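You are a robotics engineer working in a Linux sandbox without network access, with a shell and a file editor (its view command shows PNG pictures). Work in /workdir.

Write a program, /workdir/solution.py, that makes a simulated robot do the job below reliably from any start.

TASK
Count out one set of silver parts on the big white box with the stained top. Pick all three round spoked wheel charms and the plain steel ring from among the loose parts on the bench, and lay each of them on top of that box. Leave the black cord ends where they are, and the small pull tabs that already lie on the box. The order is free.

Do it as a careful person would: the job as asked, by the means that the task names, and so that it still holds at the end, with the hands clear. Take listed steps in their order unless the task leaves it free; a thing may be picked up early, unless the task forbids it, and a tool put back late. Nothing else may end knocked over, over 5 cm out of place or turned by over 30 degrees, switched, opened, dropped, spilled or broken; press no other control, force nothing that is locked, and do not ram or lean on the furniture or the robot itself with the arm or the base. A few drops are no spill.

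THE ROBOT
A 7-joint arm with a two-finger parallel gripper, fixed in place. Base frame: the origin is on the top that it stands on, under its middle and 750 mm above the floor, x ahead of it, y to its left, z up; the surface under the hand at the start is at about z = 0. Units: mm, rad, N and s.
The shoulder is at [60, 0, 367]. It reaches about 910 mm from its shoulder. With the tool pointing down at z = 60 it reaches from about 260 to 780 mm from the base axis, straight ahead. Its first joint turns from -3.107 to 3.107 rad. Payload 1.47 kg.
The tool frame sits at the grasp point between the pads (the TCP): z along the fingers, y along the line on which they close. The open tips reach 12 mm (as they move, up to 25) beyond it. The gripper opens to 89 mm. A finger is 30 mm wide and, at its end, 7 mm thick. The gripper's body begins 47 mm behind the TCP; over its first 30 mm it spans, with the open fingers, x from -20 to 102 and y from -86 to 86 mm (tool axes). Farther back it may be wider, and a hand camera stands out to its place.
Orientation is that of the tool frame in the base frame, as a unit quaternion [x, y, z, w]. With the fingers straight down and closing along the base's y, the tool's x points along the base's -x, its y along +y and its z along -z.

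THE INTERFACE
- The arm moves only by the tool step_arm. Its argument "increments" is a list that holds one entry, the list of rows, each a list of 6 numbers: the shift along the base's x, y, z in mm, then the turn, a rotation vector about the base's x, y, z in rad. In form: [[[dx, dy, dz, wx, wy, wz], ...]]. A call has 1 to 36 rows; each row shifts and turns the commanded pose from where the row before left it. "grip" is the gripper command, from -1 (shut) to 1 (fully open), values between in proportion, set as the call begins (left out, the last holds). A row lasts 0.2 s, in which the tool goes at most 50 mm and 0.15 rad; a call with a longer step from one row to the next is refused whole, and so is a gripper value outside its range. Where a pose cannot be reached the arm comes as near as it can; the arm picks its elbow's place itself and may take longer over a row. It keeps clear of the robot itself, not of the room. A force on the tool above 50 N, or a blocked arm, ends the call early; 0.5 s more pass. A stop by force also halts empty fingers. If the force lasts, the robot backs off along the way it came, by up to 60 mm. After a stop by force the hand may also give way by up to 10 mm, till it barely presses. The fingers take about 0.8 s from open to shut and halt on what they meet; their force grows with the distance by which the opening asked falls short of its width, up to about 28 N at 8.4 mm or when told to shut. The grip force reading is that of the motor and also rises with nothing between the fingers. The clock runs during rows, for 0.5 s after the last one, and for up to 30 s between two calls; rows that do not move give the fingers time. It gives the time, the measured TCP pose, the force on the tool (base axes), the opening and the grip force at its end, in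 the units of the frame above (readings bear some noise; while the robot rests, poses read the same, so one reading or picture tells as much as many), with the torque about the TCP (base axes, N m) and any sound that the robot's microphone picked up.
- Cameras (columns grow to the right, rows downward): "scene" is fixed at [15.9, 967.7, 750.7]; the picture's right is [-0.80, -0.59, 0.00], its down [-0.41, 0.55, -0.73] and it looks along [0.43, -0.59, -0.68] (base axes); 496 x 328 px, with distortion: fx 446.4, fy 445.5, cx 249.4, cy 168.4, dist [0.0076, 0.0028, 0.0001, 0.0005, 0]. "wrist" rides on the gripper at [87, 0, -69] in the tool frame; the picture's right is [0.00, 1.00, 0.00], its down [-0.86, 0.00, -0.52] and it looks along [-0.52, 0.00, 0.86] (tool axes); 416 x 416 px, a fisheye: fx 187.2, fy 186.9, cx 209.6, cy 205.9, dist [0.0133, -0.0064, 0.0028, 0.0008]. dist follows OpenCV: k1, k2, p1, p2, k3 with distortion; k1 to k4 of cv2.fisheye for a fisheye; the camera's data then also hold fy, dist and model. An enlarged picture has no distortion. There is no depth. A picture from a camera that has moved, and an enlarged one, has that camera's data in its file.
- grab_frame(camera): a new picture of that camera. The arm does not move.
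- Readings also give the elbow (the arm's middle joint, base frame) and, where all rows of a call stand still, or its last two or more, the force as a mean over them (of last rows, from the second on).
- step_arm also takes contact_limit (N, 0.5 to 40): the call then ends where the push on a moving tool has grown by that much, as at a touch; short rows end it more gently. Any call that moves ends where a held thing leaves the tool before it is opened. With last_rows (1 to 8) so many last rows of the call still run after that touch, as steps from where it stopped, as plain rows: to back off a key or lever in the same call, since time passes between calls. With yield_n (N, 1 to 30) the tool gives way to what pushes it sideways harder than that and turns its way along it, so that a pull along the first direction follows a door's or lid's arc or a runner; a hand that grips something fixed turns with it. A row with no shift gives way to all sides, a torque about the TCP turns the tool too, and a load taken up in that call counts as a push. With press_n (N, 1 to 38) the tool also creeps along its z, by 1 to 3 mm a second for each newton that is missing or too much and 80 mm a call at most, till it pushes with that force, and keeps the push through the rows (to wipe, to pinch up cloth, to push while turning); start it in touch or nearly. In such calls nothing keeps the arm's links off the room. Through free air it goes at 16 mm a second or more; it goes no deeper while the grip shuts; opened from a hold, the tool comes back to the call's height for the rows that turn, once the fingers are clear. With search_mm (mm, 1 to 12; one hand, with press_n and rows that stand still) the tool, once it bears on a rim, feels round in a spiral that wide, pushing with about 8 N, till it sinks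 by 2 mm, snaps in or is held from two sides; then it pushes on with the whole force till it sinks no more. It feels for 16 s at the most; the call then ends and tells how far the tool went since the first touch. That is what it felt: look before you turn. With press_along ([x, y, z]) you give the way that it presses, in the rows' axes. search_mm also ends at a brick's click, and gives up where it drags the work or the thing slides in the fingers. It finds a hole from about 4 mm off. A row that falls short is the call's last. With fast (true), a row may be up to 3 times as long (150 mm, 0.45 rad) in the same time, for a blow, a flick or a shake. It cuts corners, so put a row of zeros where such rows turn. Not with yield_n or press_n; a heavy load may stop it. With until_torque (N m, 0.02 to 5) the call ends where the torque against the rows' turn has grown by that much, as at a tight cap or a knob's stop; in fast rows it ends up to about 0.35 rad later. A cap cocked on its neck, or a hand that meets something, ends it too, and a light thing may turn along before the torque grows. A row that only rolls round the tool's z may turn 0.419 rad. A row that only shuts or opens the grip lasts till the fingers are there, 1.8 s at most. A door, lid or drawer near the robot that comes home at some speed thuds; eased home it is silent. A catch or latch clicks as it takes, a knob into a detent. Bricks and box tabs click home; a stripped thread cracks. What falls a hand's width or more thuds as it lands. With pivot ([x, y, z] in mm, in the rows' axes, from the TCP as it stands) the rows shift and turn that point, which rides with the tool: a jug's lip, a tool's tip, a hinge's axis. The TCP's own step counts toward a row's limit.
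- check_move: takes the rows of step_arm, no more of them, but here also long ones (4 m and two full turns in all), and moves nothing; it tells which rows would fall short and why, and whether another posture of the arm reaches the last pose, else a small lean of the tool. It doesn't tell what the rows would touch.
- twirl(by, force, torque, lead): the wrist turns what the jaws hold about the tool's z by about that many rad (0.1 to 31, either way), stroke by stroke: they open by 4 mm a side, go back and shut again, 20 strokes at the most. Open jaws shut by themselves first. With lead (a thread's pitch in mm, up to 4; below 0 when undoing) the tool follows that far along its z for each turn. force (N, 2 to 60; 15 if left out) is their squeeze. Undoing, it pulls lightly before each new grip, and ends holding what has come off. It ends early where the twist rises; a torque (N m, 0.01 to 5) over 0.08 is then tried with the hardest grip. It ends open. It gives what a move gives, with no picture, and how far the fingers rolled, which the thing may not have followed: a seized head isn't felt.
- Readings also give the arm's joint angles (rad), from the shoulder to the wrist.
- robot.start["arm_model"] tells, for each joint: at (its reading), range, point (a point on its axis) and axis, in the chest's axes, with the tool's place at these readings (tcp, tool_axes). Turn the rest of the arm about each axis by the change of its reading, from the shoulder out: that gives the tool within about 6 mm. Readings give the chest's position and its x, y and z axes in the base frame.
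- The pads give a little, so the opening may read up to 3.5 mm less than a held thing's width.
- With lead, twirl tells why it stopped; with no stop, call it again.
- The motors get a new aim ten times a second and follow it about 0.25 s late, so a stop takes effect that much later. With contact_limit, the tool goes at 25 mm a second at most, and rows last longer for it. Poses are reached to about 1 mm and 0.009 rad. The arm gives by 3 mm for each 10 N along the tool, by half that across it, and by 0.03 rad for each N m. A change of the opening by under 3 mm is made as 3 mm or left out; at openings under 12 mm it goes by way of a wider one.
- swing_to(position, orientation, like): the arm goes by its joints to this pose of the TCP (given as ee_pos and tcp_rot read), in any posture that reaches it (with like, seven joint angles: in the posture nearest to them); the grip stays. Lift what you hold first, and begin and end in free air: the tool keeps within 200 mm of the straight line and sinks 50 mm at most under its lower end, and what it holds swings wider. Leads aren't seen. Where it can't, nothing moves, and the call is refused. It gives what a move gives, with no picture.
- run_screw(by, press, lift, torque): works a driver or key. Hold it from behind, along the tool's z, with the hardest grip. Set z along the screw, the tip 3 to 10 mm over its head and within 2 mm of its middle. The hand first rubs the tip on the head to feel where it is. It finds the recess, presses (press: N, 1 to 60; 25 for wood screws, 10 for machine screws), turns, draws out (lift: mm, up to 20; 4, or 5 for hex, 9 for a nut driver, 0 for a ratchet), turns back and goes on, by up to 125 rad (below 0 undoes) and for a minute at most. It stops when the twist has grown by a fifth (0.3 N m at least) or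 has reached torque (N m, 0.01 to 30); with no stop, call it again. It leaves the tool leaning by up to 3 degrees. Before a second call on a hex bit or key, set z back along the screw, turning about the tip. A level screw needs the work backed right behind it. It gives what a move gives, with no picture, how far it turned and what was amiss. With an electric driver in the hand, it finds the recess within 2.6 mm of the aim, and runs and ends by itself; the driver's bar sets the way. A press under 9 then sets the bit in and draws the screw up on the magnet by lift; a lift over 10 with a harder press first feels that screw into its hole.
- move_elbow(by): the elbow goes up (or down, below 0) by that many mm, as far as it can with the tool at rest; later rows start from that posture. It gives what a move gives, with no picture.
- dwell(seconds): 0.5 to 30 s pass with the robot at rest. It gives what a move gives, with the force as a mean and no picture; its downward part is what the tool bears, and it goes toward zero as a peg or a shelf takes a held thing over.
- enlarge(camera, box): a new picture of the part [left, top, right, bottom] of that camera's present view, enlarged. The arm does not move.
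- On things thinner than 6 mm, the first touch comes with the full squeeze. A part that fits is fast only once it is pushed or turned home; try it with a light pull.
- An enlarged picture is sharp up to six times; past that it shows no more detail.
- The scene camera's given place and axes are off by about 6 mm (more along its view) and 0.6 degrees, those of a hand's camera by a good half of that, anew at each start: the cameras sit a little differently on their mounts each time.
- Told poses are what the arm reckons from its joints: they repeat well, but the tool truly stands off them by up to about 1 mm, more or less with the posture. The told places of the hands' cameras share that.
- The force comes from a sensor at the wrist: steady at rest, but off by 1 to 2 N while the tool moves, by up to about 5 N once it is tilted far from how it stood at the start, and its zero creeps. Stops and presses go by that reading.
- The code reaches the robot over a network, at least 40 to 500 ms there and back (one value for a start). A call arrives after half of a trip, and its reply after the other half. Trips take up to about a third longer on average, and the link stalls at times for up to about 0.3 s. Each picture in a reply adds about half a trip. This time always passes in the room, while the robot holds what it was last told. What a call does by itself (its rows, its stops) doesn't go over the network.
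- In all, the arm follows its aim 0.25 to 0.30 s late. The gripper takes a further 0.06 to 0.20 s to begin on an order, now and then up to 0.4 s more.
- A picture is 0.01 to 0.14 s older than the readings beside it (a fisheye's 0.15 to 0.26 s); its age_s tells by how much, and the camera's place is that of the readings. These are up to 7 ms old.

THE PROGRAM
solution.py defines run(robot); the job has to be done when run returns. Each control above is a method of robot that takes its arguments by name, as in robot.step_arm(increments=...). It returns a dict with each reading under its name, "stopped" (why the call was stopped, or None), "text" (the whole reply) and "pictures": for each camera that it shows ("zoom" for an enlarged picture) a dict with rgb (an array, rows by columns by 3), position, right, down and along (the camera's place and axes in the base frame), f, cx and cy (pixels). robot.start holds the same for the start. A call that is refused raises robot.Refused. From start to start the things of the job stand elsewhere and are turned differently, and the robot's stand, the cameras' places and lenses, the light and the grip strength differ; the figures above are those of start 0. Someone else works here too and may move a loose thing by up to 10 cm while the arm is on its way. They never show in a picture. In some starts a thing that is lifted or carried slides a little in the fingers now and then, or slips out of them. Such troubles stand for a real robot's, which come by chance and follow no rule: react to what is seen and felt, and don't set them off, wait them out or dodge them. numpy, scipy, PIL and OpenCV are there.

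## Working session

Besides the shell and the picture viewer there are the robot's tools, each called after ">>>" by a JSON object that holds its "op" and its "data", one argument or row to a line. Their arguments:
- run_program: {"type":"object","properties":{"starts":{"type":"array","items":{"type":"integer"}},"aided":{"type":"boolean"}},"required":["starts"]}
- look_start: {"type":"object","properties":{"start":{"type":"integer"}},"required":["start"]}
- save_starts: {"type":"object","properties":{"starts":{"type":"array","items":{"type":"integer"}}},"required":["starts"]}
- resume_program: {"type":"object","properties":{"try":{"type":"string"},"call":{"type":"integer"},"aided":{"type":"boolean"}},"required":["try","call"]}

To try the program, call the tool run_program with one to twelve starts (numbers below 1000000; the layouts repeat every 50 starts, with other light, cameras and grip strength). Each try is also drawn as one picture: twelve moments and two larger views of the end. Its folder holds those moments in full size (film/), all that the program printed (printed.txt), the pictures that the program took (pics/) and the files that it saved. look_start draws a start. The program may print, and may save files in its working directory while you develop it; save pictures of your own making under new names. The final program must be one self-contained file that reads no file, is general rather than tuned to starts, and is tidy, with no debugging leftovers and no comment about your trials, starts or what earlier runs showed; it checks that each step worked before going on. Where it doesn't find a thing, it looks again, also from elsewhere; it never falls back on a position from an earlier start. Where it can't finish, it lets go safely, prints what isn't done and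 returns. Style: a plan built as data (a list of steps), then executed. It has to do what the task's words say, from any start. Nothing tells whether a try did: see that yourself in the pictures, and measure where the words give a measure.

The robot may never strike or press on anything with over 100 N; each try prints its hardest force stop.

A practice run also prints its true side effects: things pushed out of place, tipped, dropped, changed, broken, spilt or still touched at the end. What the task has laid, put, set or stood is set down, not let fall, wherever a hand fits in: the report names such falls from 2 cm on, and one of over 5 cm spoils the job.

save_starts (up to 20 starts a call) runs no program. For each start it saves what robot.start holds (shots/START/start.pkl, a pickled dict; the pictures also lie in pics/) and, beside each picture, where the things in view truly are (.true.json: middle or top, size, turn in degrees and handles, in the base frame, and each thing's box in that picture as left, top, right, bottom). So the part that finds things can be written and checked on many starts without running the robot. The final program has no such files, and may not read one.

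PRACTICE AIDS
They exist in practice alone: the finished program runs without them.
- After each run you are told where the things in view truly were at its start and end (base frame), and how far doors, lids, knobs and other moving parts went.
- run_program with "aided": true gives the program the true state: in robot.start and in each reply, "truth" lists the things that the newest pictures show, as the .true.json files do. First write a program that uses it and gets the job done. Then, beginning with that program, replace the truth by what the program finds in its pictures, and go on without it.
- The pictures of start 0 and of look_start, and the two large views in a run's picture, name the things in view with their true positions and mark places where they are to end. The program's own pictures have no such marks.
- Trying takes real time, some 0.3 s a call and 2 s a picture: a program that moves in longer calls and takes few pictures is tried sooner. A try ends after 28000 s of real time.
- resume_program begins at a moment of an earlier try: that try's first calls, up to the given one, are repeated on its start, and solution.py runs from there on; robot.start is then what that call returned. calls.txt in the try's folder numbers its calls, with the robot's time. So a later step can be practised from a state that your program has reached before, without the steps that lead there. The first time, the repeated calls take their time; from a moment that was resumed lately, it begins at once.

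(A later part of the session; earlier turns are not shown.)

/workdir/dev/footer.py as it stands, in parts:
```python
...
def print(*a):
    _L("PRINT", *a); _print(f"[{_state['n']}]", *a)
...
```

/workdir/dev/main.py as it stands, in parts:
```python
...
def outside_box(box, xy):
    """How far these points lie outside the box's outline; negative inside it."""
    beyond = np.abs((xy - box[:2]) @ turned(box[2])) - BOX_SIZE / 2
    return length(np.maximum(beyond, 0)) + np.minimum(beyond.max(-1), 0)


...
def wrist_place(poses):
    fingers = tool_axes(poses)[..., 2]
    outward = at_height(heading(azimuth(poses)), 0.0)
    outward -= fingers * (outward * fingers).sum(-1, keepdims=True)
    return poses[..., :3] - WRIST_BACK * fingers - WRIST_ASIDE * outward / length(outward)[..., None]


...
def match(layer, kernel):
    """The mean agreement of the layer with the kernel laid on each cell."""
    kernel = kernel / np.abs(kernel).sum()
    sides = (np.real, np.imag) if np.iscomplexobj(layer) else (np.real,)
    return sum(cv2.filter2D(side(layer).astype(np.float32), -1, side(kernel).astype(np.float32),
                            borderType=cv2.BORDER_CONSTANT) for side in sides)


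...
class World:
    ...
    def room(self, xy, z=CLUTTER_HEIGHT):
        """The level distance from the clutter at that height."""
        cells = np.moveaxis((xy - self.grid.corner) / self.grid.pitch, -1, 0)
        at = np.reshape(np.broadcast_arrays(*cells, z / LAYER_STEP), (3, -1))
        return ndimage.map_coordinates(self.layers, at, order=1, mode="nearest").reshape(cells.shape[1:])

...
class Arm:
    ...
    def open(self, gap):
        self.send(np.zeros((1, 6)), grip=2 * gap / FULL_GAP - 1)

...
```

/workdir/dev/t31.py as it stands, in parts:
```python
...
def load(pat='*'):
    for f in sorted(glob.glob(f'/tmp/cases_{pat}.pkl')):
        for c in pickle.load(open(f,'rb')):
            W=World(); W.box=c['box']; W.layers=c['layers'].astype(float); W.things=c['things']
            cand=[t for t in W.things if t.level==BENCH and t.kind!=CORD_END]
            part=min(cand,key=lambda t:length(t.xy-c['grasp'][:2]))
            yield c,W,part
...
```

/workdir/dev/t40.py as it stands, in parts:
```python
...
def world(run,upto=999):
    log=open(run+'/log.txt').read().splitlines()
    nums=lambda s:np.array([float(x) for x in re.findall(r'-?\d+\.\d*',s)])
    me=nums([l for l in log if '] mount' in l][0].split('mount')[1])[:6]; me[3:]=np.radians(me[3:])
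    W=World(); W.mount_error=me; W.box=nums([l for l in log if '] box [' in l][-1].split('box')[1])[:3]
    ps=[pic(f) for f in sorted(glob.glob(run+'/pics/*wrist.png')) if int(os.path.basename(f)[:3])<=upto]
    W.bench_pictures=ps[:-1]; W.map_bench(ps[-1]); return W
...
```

>>> {"op": "run_program", "data": {
  "starts": [41,42,49],
  "aided": true
}}

```text
start 41: the program ran to its end; ended at 247 s after 124 calls; force stops 0; side effects: cord end was pushed out of place; cord end was pushed out of place; cord end was pushed out of place; cord end was pushed out of place; tab was pushed out of place; tab was pushed out of place; picture: runs/045_start41/film.png
truly, at the start (base frame, mm): wheel charm middle [288.0, 315.0, 2.0], turned 117.0 degrees; white counting box top top [723.0, 340.0, 90.0], turned -138.0 degrees; wheel charm middle [492.0, 422.0, 2.0], turned -115.0 degrees; wheel charm middle [365.0, 510.0, 2.0], turned 58.0 degrees; steel ring middle [546.0, 551.0, 2.0], turned 99.0 degrees; cord end middle [262.0, 446.0, 5.0], turned -95.0 degrees; cord end middle [384.0, 179.0, 9.0], turned -16.0 degrees; cord end middle [397.0, 186.0, 9.0], turned -34.0 degrees; cord end middle [431.0, 460.0, 5.0], turned -135.0 degrees; cord end middle [434.0, 221.0, 9.0], turned 27.0 degrees; cord end middle [385.0, 166.0, 9.0], turned 7.0 degrees; long zip puller middle [425.0, 199.0, 17.0], turned -43.0 degrees; zip pull tab middle [451.0, 230.0, 11.0], turned 153.0 degrees; cord end middle [393.0, 154.0, 9.0], turned -9.0 degrees; zip pull tab middle [452.0, 206.0, 16.0], turned -70.0 degrees; zip pull tab middle [423.0, 166.0, 15.0], turned 178.0 degrees
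truly, at the end (base frame, mm): wheel charm middle [288.0, 315.0, 2.0], turned 117.0 degrees; white counting box top top [727.0, 342.0, 90.0], turned -139.0 degrees; wheel charm middle [599.0, 399.0, 16.0], turned 30.0 degrees; wheel charm middle [365.0, 510.0, 2.0], turned 58.0 degrees; steel ring middle [552.0, 355.0, 11.0], turned -162.0 degrees; zip pull tab middle [620.0, 280.0, 91.0], turned -66.0 degrees; cord end middle [431.0, 460.0, 5.0], turned -135.0 degrees; zip pull tab middle [515.0, 265.0, 14.0], turned 95.0 degrees; zip pull tab middle [680.0, 256.0, 91.0], turned 16.0 degrees; zip pull tab middle [700.0, 271.0, 91.0], turned 149.0 degrees; cord end middle [523.0, 254.0, 9.0], turned -83.0 degrees; cord end middle [508.0, 249.0, 9.0], turned -132.0 degrees; zip pull tab middle [533.0, 242.0, 14.0], turned -170.0 degrees; cord end middle [482.0, 242.0, 9.0], turned -32.0 degrees; zip pull tab middle [498.0, 239.0, 9.0], turned 143.0 degrees; zip pull tab middle [462.0, 239.0, 9.0], turned 162.0 degrees
no release [641.02 457.42   6.54   2.31  -0.31] [-13.3   -0.    -1.06]
no release [639.1  459.54  11.39   2.31  -0.31] [-13.3   -0.    -1.06]
no release [640.14 458.39  11.39   2.31  -0.31] [-13.3    0.    -1.06]
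no grasp
stand: stopped in row 34: the arm was blocked (forearm on something outside); the commanded pose is now the measured one
[94] stood wheel charm [599. 403.] 9
[116] stood steel ring [550. 357.] 9
[116] standing: [('wh', [288.0, 315.0, 2.0], 117.0, 0), ('wh', [599.0, 399.0, 16.0], 30.0, 70), ('wh', [365.0, 510.0, 2.0], 58.0, 0), ('st', [552.0, 355.0, 11.0], -162.0, 64)]
end: [('wh', [288.0, 315.0, 2.0], 117.0, 0), ('wh', [599.0, 399.0, 16.0], 30.0, 70), ('wh', [365.0, 510.0, 2.0], 58.0, 0), ('st', [552.0, 355.0, 11.0], -162.0, 64)]

start 42: the program ran to its end; ended at 222 s after 115 calls; force stops 0; side effects: none; picture: runs/045_start42/film.png
truly, at the start (base frame, mm): wheel charm middle [300.0, 351.0, 2.0], turned -69.0 degrees; white counting box top top [688.0, 305.0, 90.0], turned -138.0 degrees; wheel charm middle [360.0, 467.0, 2.0], turned -135.0 degrees; wheel charm middle [290.0, 218.0, 2.0], turned -171.0 degrees; steel ring middle [419.0, 383.0, 2.0], turned -87.0 degrees; cord end middle [226.0, 410.0, 5.0], turned -95.0 degrees; cord end middle [396.0, 424.0, 5.0], turned -135.0 degrees; cord end middle [348.0, 144.0, 9.0], turned -16.0 degrees
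truly, at the end (base frame, mm): wheel charm middle [300.0, 351.0, 2.0], turned -69.0 degrees; white counting box top top [688.0, 305.0, 90.0], turned -138.0 degrees; wheel charm middle [613.0, 410.0, 15.0], turned -6.0 degrees; wheel charm middle [290.0, 218.0, 2.0], turned -171.0 degrees; steel ring middle [419.0, 383.0, 2.0], turned -87.0 degrees; zip pull tab middle [582.0, 241.0, 91.0], turned -65.0 degrees; cord end middle [396.0, 424.0, 5.0], turned -135.0 degrees; white counting box middle [688.0, 305.0, 45.0], turned -138.0 degrees; zip pull tab middle [662.0, 233.0, 91.0], turned 150.0 degrees; zip pull tab middle [642.0, 217.0, 91.0], turned 16.0 degrees; flat zip bag middle [748.0, 521.0, 0.0], its own corners [[772.0, 512.0, 0.0], [764.0, 541.0, 0.0], [724.0, 530.0, 0.0], [731.0, 501.0, 0.0]], 100% lying open; flat zip bag middle [797.0, 521.0, 0.0], its own corners [[761.0, 516.0, 1.0], [788.0, 486.0, 0.0], [832.0, 526.0, 0.0], [805.0, 556.0, 0.0]], 100% lying open; roll of small bags middle [794.0, 615.0, 23.0], turned -41.0 degrees; flat zip bag middle [802.0, 536.0, 0.0], its own corners [[775.0, 560.0, 0.0], [770.0, 520.0, 0.0], [829.0, 513.0, 0.0], [834.0, 552.0, 0.0]], 100% lying open; flat zip bag middle [798.0, 564.0, 3.0], its own corners [[816.0, 541.0, 8.0], [825.0, 572.0, 4.0], [778.0, 588.0, 2.0], [770.0, 554.0, 0.0]], 100% lying open; roll of small bags middle [785.0, 612.0, 11.0], turned -41.0 degrees
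no grasp
[83] stood wheel charm [612. 415.] 12
no grasp
no grasp
no grasp
no grasp
no grasp
no grasp
[109] standing: [('wh', [300.0, 351.0, 2.0], -69.0, 0), ('wh', [613.0, 410.0, 15.0], -6.0, 65), ('wh', [290.0, 218.0, 2.0], -171.0, 0), ('st', [419.0, 383.0, 2.0], -87.0, 0)]
end: [('wh', [300.0, 351.0, 2.0], -69.0, 0), ('wh', [613.0, 410.0, 15.0], -6.0, 65), ('wh', [290.0, 218.0, 2.0], -171.0, 0), ('st', [419.0, 383.0, 2.0], -87.0, 0)]

start 49: the program ran to its end; ended at 305 s after 159 calls; force stops 0; side effects: cord end was pushed out of place; cord end was pushed out of place; tab was pushed out of place; cord end was pushed out of place; drop puller was pushed out of place; cord end was pushed out of place; picture: runs/045_start49/film.png
truly, at the start (base frame, mm): wheel charm middle [309.0, 391.0, 2.0], turned -165.0 degrees; white counting box top top [723.0, 340.0, 90.0], turned -138.0 degrees; wheel charm middle [549.0, 488.0, 2.0], turned -160.0 degrees; wheel charm middle [404.0, 537.0, 2.0], turned -1.0 degrees; steel ring middle [501.0, 573.0, 2.0], turned 78.0 degrees; cord end middle [431.0, 460.0, 5.0], turned -135.0 degrees
truly, at the end (base frame, mm): wheel charm middle [309.0, 391.0, 2.0], turned -165.0 degrees; white counting box top top [724.0, 338.0, 90.0], turned -137.0 degrees; wheel charm middle [552.0, 353.0, 16.0], turned -86.0 degrees; wheel charm middle [404.0, 537.0, 2.0], turned -1.0 degrees; steel ring middle [602.0, 405.0, 2.0], turned 177.0 degrees; zip pull tab middle [427.0, 194.0, 14.0], turned 19.0 degrees; cord end middle [443.0, 231.0, 9.0], turned 45.0 degrees; cord end middle [418.0, 196.0, 9.0], turned -110.0 degrees; long zip puller middle [438.0, 194.0, 17.0], turned -44.0 degrees; cord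 end middle [396.0, 176.0, 9.0], turned -16.0 degrees; cord end middle [409.0, 182.0, 9.0], turned -35.0 degrees; cord end middle [446.0, 217.0, 9.0], turned 27.0 degrees; cord end middle [464.0, 243.0, 9.0], turned 30.0 degrees; cord end middle [396.0, 163.0, 9.0], turned 7.0 degrees; zip pull tab middle [464.0, 228.0, 9.0], turned 162.0 degrees; zip pull tab middle [464.0, 200.0, 16.0], turned -69.0 degrees
no release [640.54 458.1    6.54   2.3   -0.31] [-13.3   -0.    -1.06]
no release [640.42 458.23  11.39   2.3   -0.31] [-13.3    0.    -1.06]
no release [641.02 457.56  11.39   2.3   -0.31] [-13.3   -0.    -1.06]
no grasp
[79] stood steel ring [598. 405.] 13
[101] stood wheel charm [550. 357.] 9
[101] standing: [('wh', [309.0, 391.0, 2.0], -165.0, 0), ('wh', [551.0, 354.0, 16.0], -95.0, 73), ('wh', [404.0, 537.0, 2.0], -1.0, 0), ('st', [603.0, 403.0, 9.0], -174.0, 52)]
[126] lay_flat [552. 356.] wall 12.0 pull [550.82 357.58  43.13   2.3   -0.35] [('wh', [551.0, 354.0, 16.0], -95.0, 73)] -> [('wh', [552.0, 353.0, 16.0], -86.0, 67)]
end: [('wh', [309.0, 391.0, 2.0], -165.0, 0), ('wh', [552.0, 353.0, 16.0], -86.0, 67), ('wh', [404.0, 537.0, 2.0], -1.0, 0), ('st', [602.0, 405.0, 2.0], 177.0, 0)]
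```

```bash
cd /workdir && for s in 41 42 49; do echo "=== $s"; awk -F'[][]' '{split($2,a," "); if (a[1]>=55) print}' runs/045_start$s/log.txt | cut -c1-250; done
```

```text
=== 41
[55 t=93.7] bench [490.99 421.94] 105 wh(493,423)s0.83e[-1.1 -1.1] co(433,461) st(548,553)s0.79e[-1.7 -1.9] wh(287,316)s0.83e[ 0.6 -0.6] wh(364,510)s0.79e[0.5 0.4] co(260,445)
[59 t=99.7] bench [364.48 509.56] 105 wh(366,512)s0.78e[-1.2 -1.6] co(432,462) wh(493,423)s0.83e[-1.1 -1.1] st(548,553)s0.79e[-1.7 -1.9] wh(287,316)s0.83e[ 0.6 -0.6] co(260,445)
[63 t=106.7] bench [287.38 315.59] 105 wh(289,317)s0.76e[-1.2 -2.1] wh(366,512)s0.78e[-1.2 -1.6] co(432,462) wh(493,423)s0.83e[-1.1 -1.1] st(548,553)s0.79e[-1.7 -1.9] co(260,445)
[67 t=113.8] bench [547.7  552.89] 105 st(547,553)s0.80e[-1.4 -1.8] wh(289,317)s0.76e[-1.2 -2.1] wh(366,512)s0.78e[-1.2 -1.6] co(432,462) wh(493,423)s0.83e[-1.1 -1.1] co(260,445)
[70 t=129.2] send 37 {'contact_limit': 4} -> [545.88 547.58  61.19   0.85   1.04] gap 36.5 F [-0.2, 1.1, 1.2] stopped in row 34: the arm was blocked (forearm on something
[70 t=129.2] GO FAILED to [548.65 554.3   22.72   0.85   1.01] at [545.88 547.58  61.19   0.85   1.04] az 0.8450319116994788 wrist 538.9124787845775 J [1.114, 1.199, -0.403, 1.696, -0.14, -0.764, 0.476] elbow [207.0, 251.7, 428.1] clock: 129.2
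[78 t=137.9] bench [493.13 423.11] 105 wh(493,423)s0.82e[-1.  -1.1] co(433,461) st(547,553)s0.80e[-1.4 -1.8] wh(289,317)s0.76e[-1.2 -2.1] wh(366,512)s0.78e[-1.2 -1.6] co(260,445)
[82 t=155.1] send 37 {'contact_limit': 4} -> [493.39 423.43  20.87   0.07   1.01] gap 47.1 F [-1.2, 1.1, 1.7] 
[83 t=157.0] send 7 {'contact_limit': 3} -> [501.99 423.5   12.27   0.07   1.01] gap 47.1 F [-1.3, 1.4, 2.3] stopped in row 6: the force on the tool changed by as much a
[85 t=160.6] send 5 {'press_n': 3, 'press_along': [0, 0, -1], 'grip': -1} -> [501.91 423.81  13.32   0.08   1.01] gap 33.4 F [-1.7, 0.4, 4.1] 
[89 t=176.0] send 34 {'contact_limit': 4} -> [590.7  413.46  19.44   2.31  -0.31] gap 33.4 F [-0.7, 0.6, 0.2] 
[90 t=177.9] send 6 {'contact_limit': 2} -> [590.93 412.1    9.63   2.31  -0.32] gap 33.4 F [-0.8, 0.4, 1.4] 
[100 t=190.7] bench [547.36 552.84] 105 st(548,553)s0.79e[-1.9 -2. ] co(433,461) wh(289,317)s0.76e[-1.2 -2.1] wh(366,512)s0.78e[-1.2 -1.6] co(260,445)
[104 t=207.1] send 37 {'contact_limit': 4} -> [550.1  554.25  21.31   0.85   1.01] gap 37.6 F [-0.1, 1.3, 0.9] 
[105 t=208.9] send 7 {'contact_limit': 3} -> [552.82 558.61  13.19   0.85   1.02] gap 37.2 F [-0.6, 1.3, 1.6] stopped in row 6: the force on the tool changed by as much a
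[107 t=212.4] send 5 {'press_n': 3, 'press_along': [0, 0, -1], 'grip': -1} -> [552.85 558.42  13.54   0.85   1.02] gap 22.8 F [-0.6, 0.4, 3.5] 
[111 t=227.0] send 35 {'contact_limit': 4} -> [540.63 367.33  15.26   2.3   -0.31] gap 22.8 F [-0.7, 0.3, 0.1] 
[112 t=229.1] send 6 {'contact_limit': 2} -> [540.97 367.09   5.65   2.31  -0.31] gap 22.8 F [-0.9, 0.2, 0.8] stopped in row 6: the force on the tool changed by as much a
[123 t=242.4] bench [488. 428.] 145.0 wh(603,398)s0.41e[-3.6  0.8] co(433,462) co(531,323) st(553,354)s0.56e[-0.9  0.9] wh(289,317)s0.76e[-1.2 -2.1] wh(366,512)s0.78e[-1.2 -1.6] co(260,445)
=== 42
[59 t=101.8] box [689.26 307.1    0.73] [1.26 2.1 ]  tabs 652
[63 t=111.8] bench [418.71 385.09] 105 wh(361,469)s0.83e[-0.8 -2.3] co(397,426) st(420,385)s0.78e[-1.  -2.2] wh(301,353)s0.86e[-0.9 -2. ] wh(290,219)s0.75e[ 0.1 -0.8] co(226,410)
[67 t=118.3] bench [358.57 467.65] 105 wh(360,469)s0.79e[-0.4 -1.9] co(397,426) st(419,385)s0.64e[ 0.1 -2.1] wh(301,353)s0.86e[-0.9 -2. ] wh(290,219)s0.75e[ 0.1 -0.8] co(226,410)
[71 t=135.4] send 37 {'contact_limit': 4} -> [360.18 470.4   20.89   0.3    1.01] gap 47.1 F [-0.6, 0.4, -0.5] 
[72 t=137.3] send 7 {'contact_limit': 3} -> [368.24 471.7   12.66   0.3    1.01] gap 47.1 F [-0.3, 0.2, 0.2] stopped in row 6: the force on the tool changed by as much a
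[74 t=140.9] send 5 {'press_n': 3, 'press_along': [0, 0, -1], 'grip': -1} -> [367.86 472.33  13.27   0.3    1.02] gap 33.1 F [-1.2, 1.1, 4.0] 
[78 t=156.9] send 34 {'contact_limit': 4} -> [603.29 425.64  20.64   2.3   -0.31] gap 33.1 F [-0.4, -0.6, -0.4] 
[79 t=159.0] send 7 {'contact_limit': 2} -> [604.08 424.64  11.34   2.3   -0.31] gap 33.1 F [0.1, 0.1, 0.0] stopped in row 7: the force on the tool changed by as much a
[89 t=175.7] bench [418.87 385.1 ] 105 co(397,426) st(420,385)s0.79e[-0.5 -2.4] wh(301,353)s0.86e[-0.9 -2. ] wh(290,219)s0.75e[ 0.1 -0.8] co(226,410)
[93 t=182.2] bench [300.85 353.05] 105 wh(301,353)s0.74e[-1.2 -1.9] co(228,412) co(397,426) st(420,385)s0.79e[-0.5 -2.4] wh(290,219)s0.75e[ 0.1 -0.8]
[97 t=188.9] bench [289.93 218.82] 105 wh(291,219)s0.77e[-1.3 -0.8] wh(301,353)s0.74e[-1.2 -1.9] co(228,412) co(397,426) st(420,385)s0.79e[-0.5 -2.4]
[101 t=196.1] bench [419.5  385.38] 105 co(397,426) st(420,385)s0.79e[-0.8 -2. ] wh(291,219)s0.77e[-1.3 -0.8] wh(301,353)s0.74e[-1.2 -1.9] co(228,412)
[105 t=202.8] bench [301.24 352.88] 105 wh(301,353)s0.72e[-1.5 -1.6] co(228,411) co(397,426) st(420,385)s0.79e[-0.8 -2. ] wh(291,219)s0.77e[-1.3 -0.8]
[109 t=209.4] bench [291.25 218.77] 105 wh(291,219)s0.76e[-1.3 -0.7] wh(301,353)s0.72e[-1.5 -1.6] co(228,411) co(397,426) st(420,385)s0.79e[-0.8 -2. ]
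[114 t=217.9] bench [556. 484.] 145.0 wh(614,407)s0.39e[-0.7  3.4] wh(291,219)s0.76e[-1.3 -0.7] wh(301,353)s0.72e[-1.5 -1.6] co(228,411) co(397,426) st(420,385)s0.79e[-0.8 -2. ]
=== 49
[55 t=87.5] bench [400.98 537.4 ] 105 wh(406,538)s0.77e[-2.2 -0.7] co(433,461) wh(551,488)s0.76e[-1.5 -0. ] st(503,574)s0.76e[-2.3 -0.5] wh(305,388)s0.85e[3.7 2.8] co(259,442)
[59 t=93.9] bench [305.25 388.22] 105 wh(311,391)s0.70e[-1.6  0.2] co(264,445) wh(406,538)s0.77e[-2.2 -0.7] co(433,461) wh(551,488)s0.76e[-1.5 -0. ] st(503,574)s0.76e[-2.3 -0.5]
[63 t=100.5] bench [503.32 573.54] 105 wh(550,488)s0.71e[-1.2 -0.4] wh(406,537)s0.67e[-2.1 -0.4] st(503,574)s0.77e[-2.2 -0.5] wh(311,391)s0.70e[-1.6  0.2] co(264,445) co(433,461)
[67 t=116.9] send 37 {'contact_limit': 4} -> [505.82 574.07  20.84   0.92   1.02] gap 36.7 F [-0.7, 0.6, 1.4] 
[68 t=118.8] send 7 {'contact_limit': 3} -> [508.04 579.96  12.15   0.91   1.02] gap 36.7 F [-0.2, 0.5, 2.2] stopped in row 6: the force on the tool changed by as much a
[70 t=122.3] send 5 {'press_n': 3, 'press_along': [0, 0, -1], 'grip': -1} -> [508.04 579.68  12.64   0.91   1.02] gap 22.4 F [-0.6, 1.2, 2.2] 
[74 t=136.5] send 35 {'contact_limit': 4} -> [589.79 414.72  16.39   2.31  -0.32] gap 21.9 F [-0.6, 0.1, -0.6] 
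[75 t=138.7] send 7 {'contact_limit': 2} -> [589.18 414.71   5.05   2.31  -0.31] gap 21.9 F [-0.9, -0.2, 0.3] stopped in row 7: the force on the tool changed by as much a
[85 t=153.1] bench [550.2  488.36] 105 wh(550,488)s0.75e[-1.3 -0.1] st(604,400)s0.53e[-0.9  3. ] wh(406,537)s0.67e[-2.1 -0.4] wh(311,391)s0.70e[-1.6  0.2] co(264,445) co(433,461)
[89 t=169.6] send 37 {'contact_limit': 4} -> [551.31 490.76  23.62   0.61   1.01] gap 46.8 F [-0.9, 0.9, 1.4] 
[90 t=171.7] send 7 {'contact_limit': 3} -> [559.73 493.96  11.65   0.61   1.02] gap 46.8 F [-0.9, 0.3, 3.9] stopped in row 7: the force on the tool changed by as much a
[92 t=175.0] send 5 {'press_n': 3, 'press_along': [0, 0, -1], 'grip': -1} -> [558.23 492.37  12.55   0.61   1.02] gap 33.7 F [-1.4, 1.0, 2.3] 
[96 t=190.0] send 34 {'contact_limit': 4} -> [540.45 367.27  20.48   2.3   -0.31] gap 33.7 F [-0.4, -0.1, -0.4] 
[97 t=192.1] send 7 {'contact_limit': 2} -> [542.35 365.17   8.58   2.3   -0.31] gap 33.7 F [-0.7, -0.1, -0.6] 
[108 t=204.1] bench [492. 424.] 145.0 wh(405,538)s0.72e[-1.5 -1.1] co(433,460) st(604,403)s0.50e[-1.3  0.2] wh(311,391)s0.70e[-1.6  0.2] co(264,445)
[111 t=210.9] LEANING [560.8 347.6] [503.14 547.52 277.51] [('wh', [552.0, 356.0], 0.62), ('st', [604.0, 404.0], 0.69)]
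[115 t=227.4] send 30 {'contact_limit': 4} -> [547.23 363.36  42.02   2.3   -0.35] gap 0.0 F [-0.6, -0.2, -0.3] 
[116 t=229.1] send 6 {'contact_limit': 2.5} -> [548.91 359.01  42.62   2.3   -0.35] gap 0.0 F [-0.6, -0.1, -0.3] stopped in row 5: the force on the tool changed by as much a
[118 t=232.7] send 18 {'contact_limit': 2.5} -> [547.66 361.21  25.74   2.31  -0.35] gap 0.0 F [-0.9, 0.5, 0.3] stopped in row 11: the force on the tool changed by as much 
[119 t=235.6] send 11 {'press_n': 3, 'press_along': [0, 0, -1]} -> [520.96 390.91  14.34   2.31  -0.35] gap 0.0 F [-0.8, -0.2, 0.0] 
[126 t=244.4] bench [552.   356.27] 120 co(527,313) st(603,405)s0.70e[-0.5 -0. ] wh(405,538)s0.72e[-1.5 -1.1] co(433,460) wh(311,391)s0.70e[-1.6  0.2] co(264,445)
[131 t=251.5] bench [356. 360.] 145.0 wh(310,391)s0.72e[-1.1 -0.1] co(264,445) co(432,460) co(527,313) st(603,405)s0.70e[-0.5 -0. ] wh(405,538)s0.72e[-1.5 -1.1]
[135 t=258.9] bench [544. 556.] 145.0 wh(405,538)s0.55e[-1. -1.] wh(310,391)s0.72e[-1.1 -0.1] co(264,445) co(432,460) co(527,313) st(603,405)s0.70e[-0.5 -0. ]
[139 t=266.2] bench [316. 592.] 145.0 wh(405,538)s0.68e[-1.4 -0.7] wh(310,391)s0.72e[-1.1 -0.1] co(264,445) co(432,460) co(527,313) st(603,405)s0.70e[-0.5 -0. ]
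[143 t=273.3] bench [164. 428.] 145.0 co(262,445) wh(405,538)s0.68e[-1.4 -0.7] wh(310,391)s0.72e[-1.1 -0.1] co(432,460) co(527,313) st(603,405)s0.70e[-0.5 -0. ]
[147 t=280.7] bench [416. 700.] 145.0 co(262,445) wh(405,538)s0.68e[-1.4 -0.7] wh(310,391)s0.72e[-1.1 -0.1] co(432,460) co(527,313) st(603,405)s0.70e[-0.5 -0. ]
[151 t=288.1] bench [640. 488.] 145.0 st(603,406)s0.67e[-0.9 -0.7] co(262,445) wh(405,538)s0.68e[-1.4 -0.7] wh(310,391)s0.72e[-1.1 -0.1] co(432,460) co(527,313)
[154 t=294.4] LEANING [674.35 449.85] [572.05 595.29 277.51] []
[158 t=301.2] bench [336. 280.] 145.0 wh(310,392)s0.78e[-1.2 -0.7] st(603,406)s0.67e[-0.9 -0.7] co(262,445) wh(405,538)s0.68e[-1.4 -0.7] co(432,460) co(527,313)
```

View /workdir/runs/045_start49/film.png

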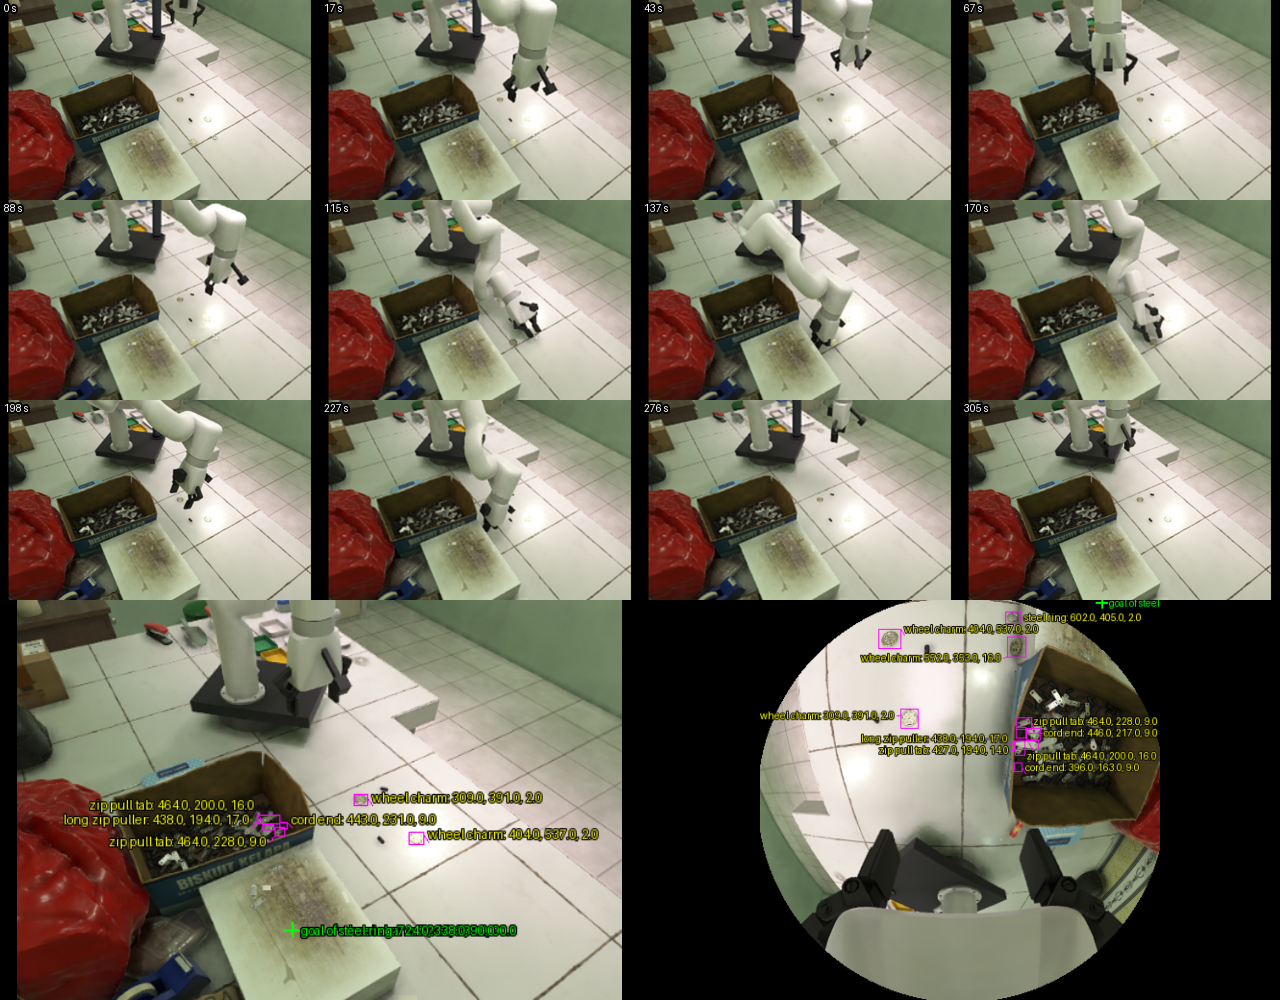

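```bash
cd /workdir/dev && cat > t45.py <<'EOF'
from t40 import *
def rep(W,p,tag):
    w=wrist_place(np.array(p)); print(tag,np.array(p),'wrist',w.round(),'room',W.room(w[:2]).round(),'room0',W.room(w[:2],0.).round())
W=world('../runs/045_start41',68)
rep(W,[545.88,547.58,61.19,.85,1.04],'41 blocked'); rep(W,[548.65,554.3,22.7,.85,1.01],'41 goal')
W=world('../runs/045_start41',79); rep(W,[501.9,423.5,12,.07,1.01],'41 second')
W=world('../runs/045_start49',64); rep(W,[508,580,12,.91,1.02],'49 ring');rep(W,[559.7,494,12,.61,1.02],'49 charm')
W=world('../runs/045_start42',68); rep(W,[368,471.7,12,.3,1.02],'42 fine')
import re
for run in sorted(glob.glob('../runs/0[2-4]*')):
    if not os.path.exists(run+'/log.txt'): continue
    for l in open(run+'/log.txt'):
        m=re.match(r'\[(\d+) .*(SLIDE|TOPPLE).*array\(\[([^\]]*)\]\), array\(\[[^\]]*\]\)\)$',l.strip())
        if m:
            p=np.array([float(x) for x in m.group(3).split(',')])
            if len(p)==5 and abs(p[4])>0.6 and int(run.split('/')[-1][:3])>=24:
                try: rep(world(run,int(m.group(1))),p,run[8:]+' '+m.group(2))
                except Exception as e: print(run,p,'?')
EOF
python t45.py; python - <<'EOF'
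import pickle,glob
s=pickle.load(open(sorted(glob.glob('/workdir/shots/*/start.pkl'))[0],'rb'))
import pprint; pprint.pprint(s['arm_model'],width=170)
EOF
```

```text
41 blocked [545.88 547.58  61.19   0.85   1.04] wrist [366. 344. 133.] room 79.0 room0 115.0
41 goal [548.65 554.3   22.7    0.85   1.01] wrist [370. 352. 102.] room 83.0 room0 117.0
41 second [501.9  423.5   12.     0.07   1.01] wrist [256. 342. 121.] room 150.0 room0 186.0
49 ring [508.   580.    12.     0.91   1.02] wrist [342. 366.  89.] room 110.0 room0 147.0
49 charm [559.7  494.    12.     0.61   1.02] wrist [353. 321.  92.] room 67.0 room0 104.0
42 fine [368.   471.7   12.     0.3    1.02] wrist [146. 336. 119.] room 116.0 room0 154.0
../runs/035_start23 [784.14  39.75  16.99  -0.83   1.05] ?
042_start41 TOPPLE [601.67 410.62  23.42  -0.8    0.77] wrist [413. 496. 213.] room 165.0 room0 199.0
042_start41 TOPPLE [601.67 410.62  23.42  -0.8    0.77] wrist [413. 496. 213.] room 165.0 room0 199.0
042_start41 SLIDE [596.89 414.41  16.99  -0.6    1.05] wrist [356. 488. 141.] room 188.0 room0 224.0
042_start41 SLIDE [591.25 418.15  15.82  -0.59   0.91] wrist [365. 480. 170.] room 176.0 room0 212.0
042_start8 TOPPLE [557.88 366.21  25.99  -0.83   1.05] wrist [342. 490. 157.] room 201.0 room0 238.0
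042_start8 TOPPLE [557.88 366.21  25.99  -0.83   1.05] wrist [342. 490. 157.] room 201.0 room0 238.0
042_start8 SLIDE [540.3  377.34  12.82  -0.83   0.63] wrist [374. 447. 229.] room 147.0 room0 184.0
../runs/043_start8 [407.55 249.58  12.82   2.51  -0.63] ?
../runs/043_start8 [390.18 254.55  12.82   2.55  -0.63] ?
../runs/043_start8 [382.81 256.27  12.82   2.79  -0.63] ?
044_start42 TOPPLE [523.07 336.82  25.99  -0.84   1.05] wrist [309. 462. 157.] room 219.0 room0 245.0
044_start42 TOPPLE [523.07 336.82  25.99  -0.84   1.05] wrist [309. 462. 157.] room 219.0 room0 245.0
044_start48 SLIDE [525.2  674.75  14.42   0.34   0.77] wrist [329. 548. 172.] room 177.0 room0 215.0
044_start48 SLIDE [533.04 681.47  15.82   0.54   0.91] wrist [341. 514. 134.] room 154.0 room0 192.0
044_start48 SLIDE [511.01 652.08  12.82   0.35   0.63] wrist [335. 535. 198.] room 165.0 room0 203.0
044_start49 TOPPLE [562.76 372.21  25.99  -0.84   1.05] wrist [348. 498. 158.] room 207.0 room0 240.0
044_start49 TOPPLE [562.76 372.21  25.99  -0.84   1.05] wrist [348. 498. 158.] room 207.0 room0 240.0
044_start49 TOPPLE [610.17 416.57  25.99  -0.57   1.05] wrist [366. 484. 149.] room 180.0 room0 218.0
044_start49 TOPPLE [610.17 416.57  25.99  -0.57   1.05] wrist [366. 484. 149.] room 180.0 room0 218.0
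044_start49 SLIDE [649.92 456.67  15.82  -0.39   0.91] wrist [411. 478. 162.] room 150.0 room0 188.0
044_start5 TOPPLE [562.38 377.28  24.82  -0.84   0.91] wrist [362. 488. 188.] room 196.0 room0 233.0
044_start5 TOPPLE [562.38 377.28  24.82  -0.84   0.91] wrist [362. 488. 188.] room 196.0 room0 233.0
044_start5 TOPPLE [648.34 452.37  25.99  -0.38   1.05] wrist [393. 476. 142.] room 167.0 room0 204.0
044_start5 TOPPLE [648.34 452.37  25.99  -0.38   1.05] wrist [393. 476. 142.] room 167.0 room0 204.0
{'at': [0.22201, 0.06213, 0.31067, 2.03313, -0.02164, 1.04877, -2.5988],
 'axis': [[0.0, 0.0, 1.0],
          [-0.2201, 0.9755, 0.0],
          [0.0606, 0.0137, 0.9981],
          [-0.5072, 0.8616, 0.019],
          [0.7424, 0.448, -0.4982],
          [-0.5166, 0.8562, 0.0002],
          [0.0003, 0.0004, -1.0]],
 'point': [[60.0, 0.0, 0.0], [60.0, 0.0, 0.0], [77.8, 4.0, 292.5], [122.9, 30.6, 289.4], [411.1, 202.6, 185.9], [411.1, 202.6, 185.9], [476.2, 241.9, 88.9]],
 'range': [[-3.05433, 3.05433], [-2.02458, 2.05949], [-3.05433, 3.05433], [-0.05236, 3.15905], [-3.05433, 3.05433], [-1.65806, 3.10669], [-3.05433, 3.05433]],
 'slides': [False, False, False, False, False, False, False],
 'tcp': [476.2, 241.9, -60.8],
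 'tool_axes': [[-1.0, 0.0, -0.0003], [0.0, 1.0, 0.0004], [0.0003, 0.0004, -1.0]]}
```

```bash
cd /workdir/dev && cat > t46.py <<'EOF'
from t40 import *
nums=lambda s:np.array([float(x) for x in re.findall(r'-?\d+\.\d*',s)])
leans=[]
for run in sorted(glob.glob('../runs/0[1-4]*')):
    if not os.path.exists(run+'/log.txt'): continue
    box=None; cal=False; seen=set()
    for l in open(run+'/log.txt'):
        if '] mount' in l: cal=True
        if '] box [' in l: box=nums(l.split('box')[1])[:3]
        if '] lay [' in l and int(run[8:11])>=24: leans.append(nums(l.split('lay')[1])[4])
        if '] bench' in l and box is not None:
            for k,x,y,e in re.findall(r'(wh|st)\((-?\d+),(-?\d+)\)s[\d.]+e(\[[^\]]*\]|None)',l):
                o=(16.5 if k=='wh' else 11.5)-outside_box(box,np.array([float(x),float(y)]))
                if o>0.5 and (k,x,y) not in seen: seen.add((k,x,y)); print(run[8:],l.split(']')[0],'cal' if cal else 'raw',k,x,y,'overlap',round(o,1),e)
print(np.percentile(leans,[0,50,90,99,100]))
EOF
python t46.py
```

```text
014_start11 [98 t=325.9 cal st 538 570 overlap 1.4 [-1.5 -0.6]
042_start8 [173 t=315.4 cal st 579 263 overlap 2.5 [ 3.6 60.4]
044_start48 [293 t=667.5 cal st 547 637 overlap 9.4 [-2.5 -1.8]
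045_start41 [123 t=242.4 cal wh 603 398 overlap 13.4 [-3.6  0.8]
045_start41 [123 t=242.4 cal st 553 354 overlap 7.2 [-0.9  0.9]
045_start42 [114 t=217.9 cal wh 614 407 overlap 11.9 [-0.7  3.4]
045_start49 [85 t=153.1 cal st 604 400 overlap 6.6 [-0.9  3. ]
045_start49 [108 t=204.1 cal st 604 403 overlap 4.4 [-1.3  0.2]
045_start49 [126 t=244.4 cal st 603 405 overlap 2.2 [-0.5 -0. ]
045_start49 [151 t=288.1 cal st 603 406 overlap 1.5 [-0.9 -0.7]
[0.   0.26 0.52 0.63 0.63]
```

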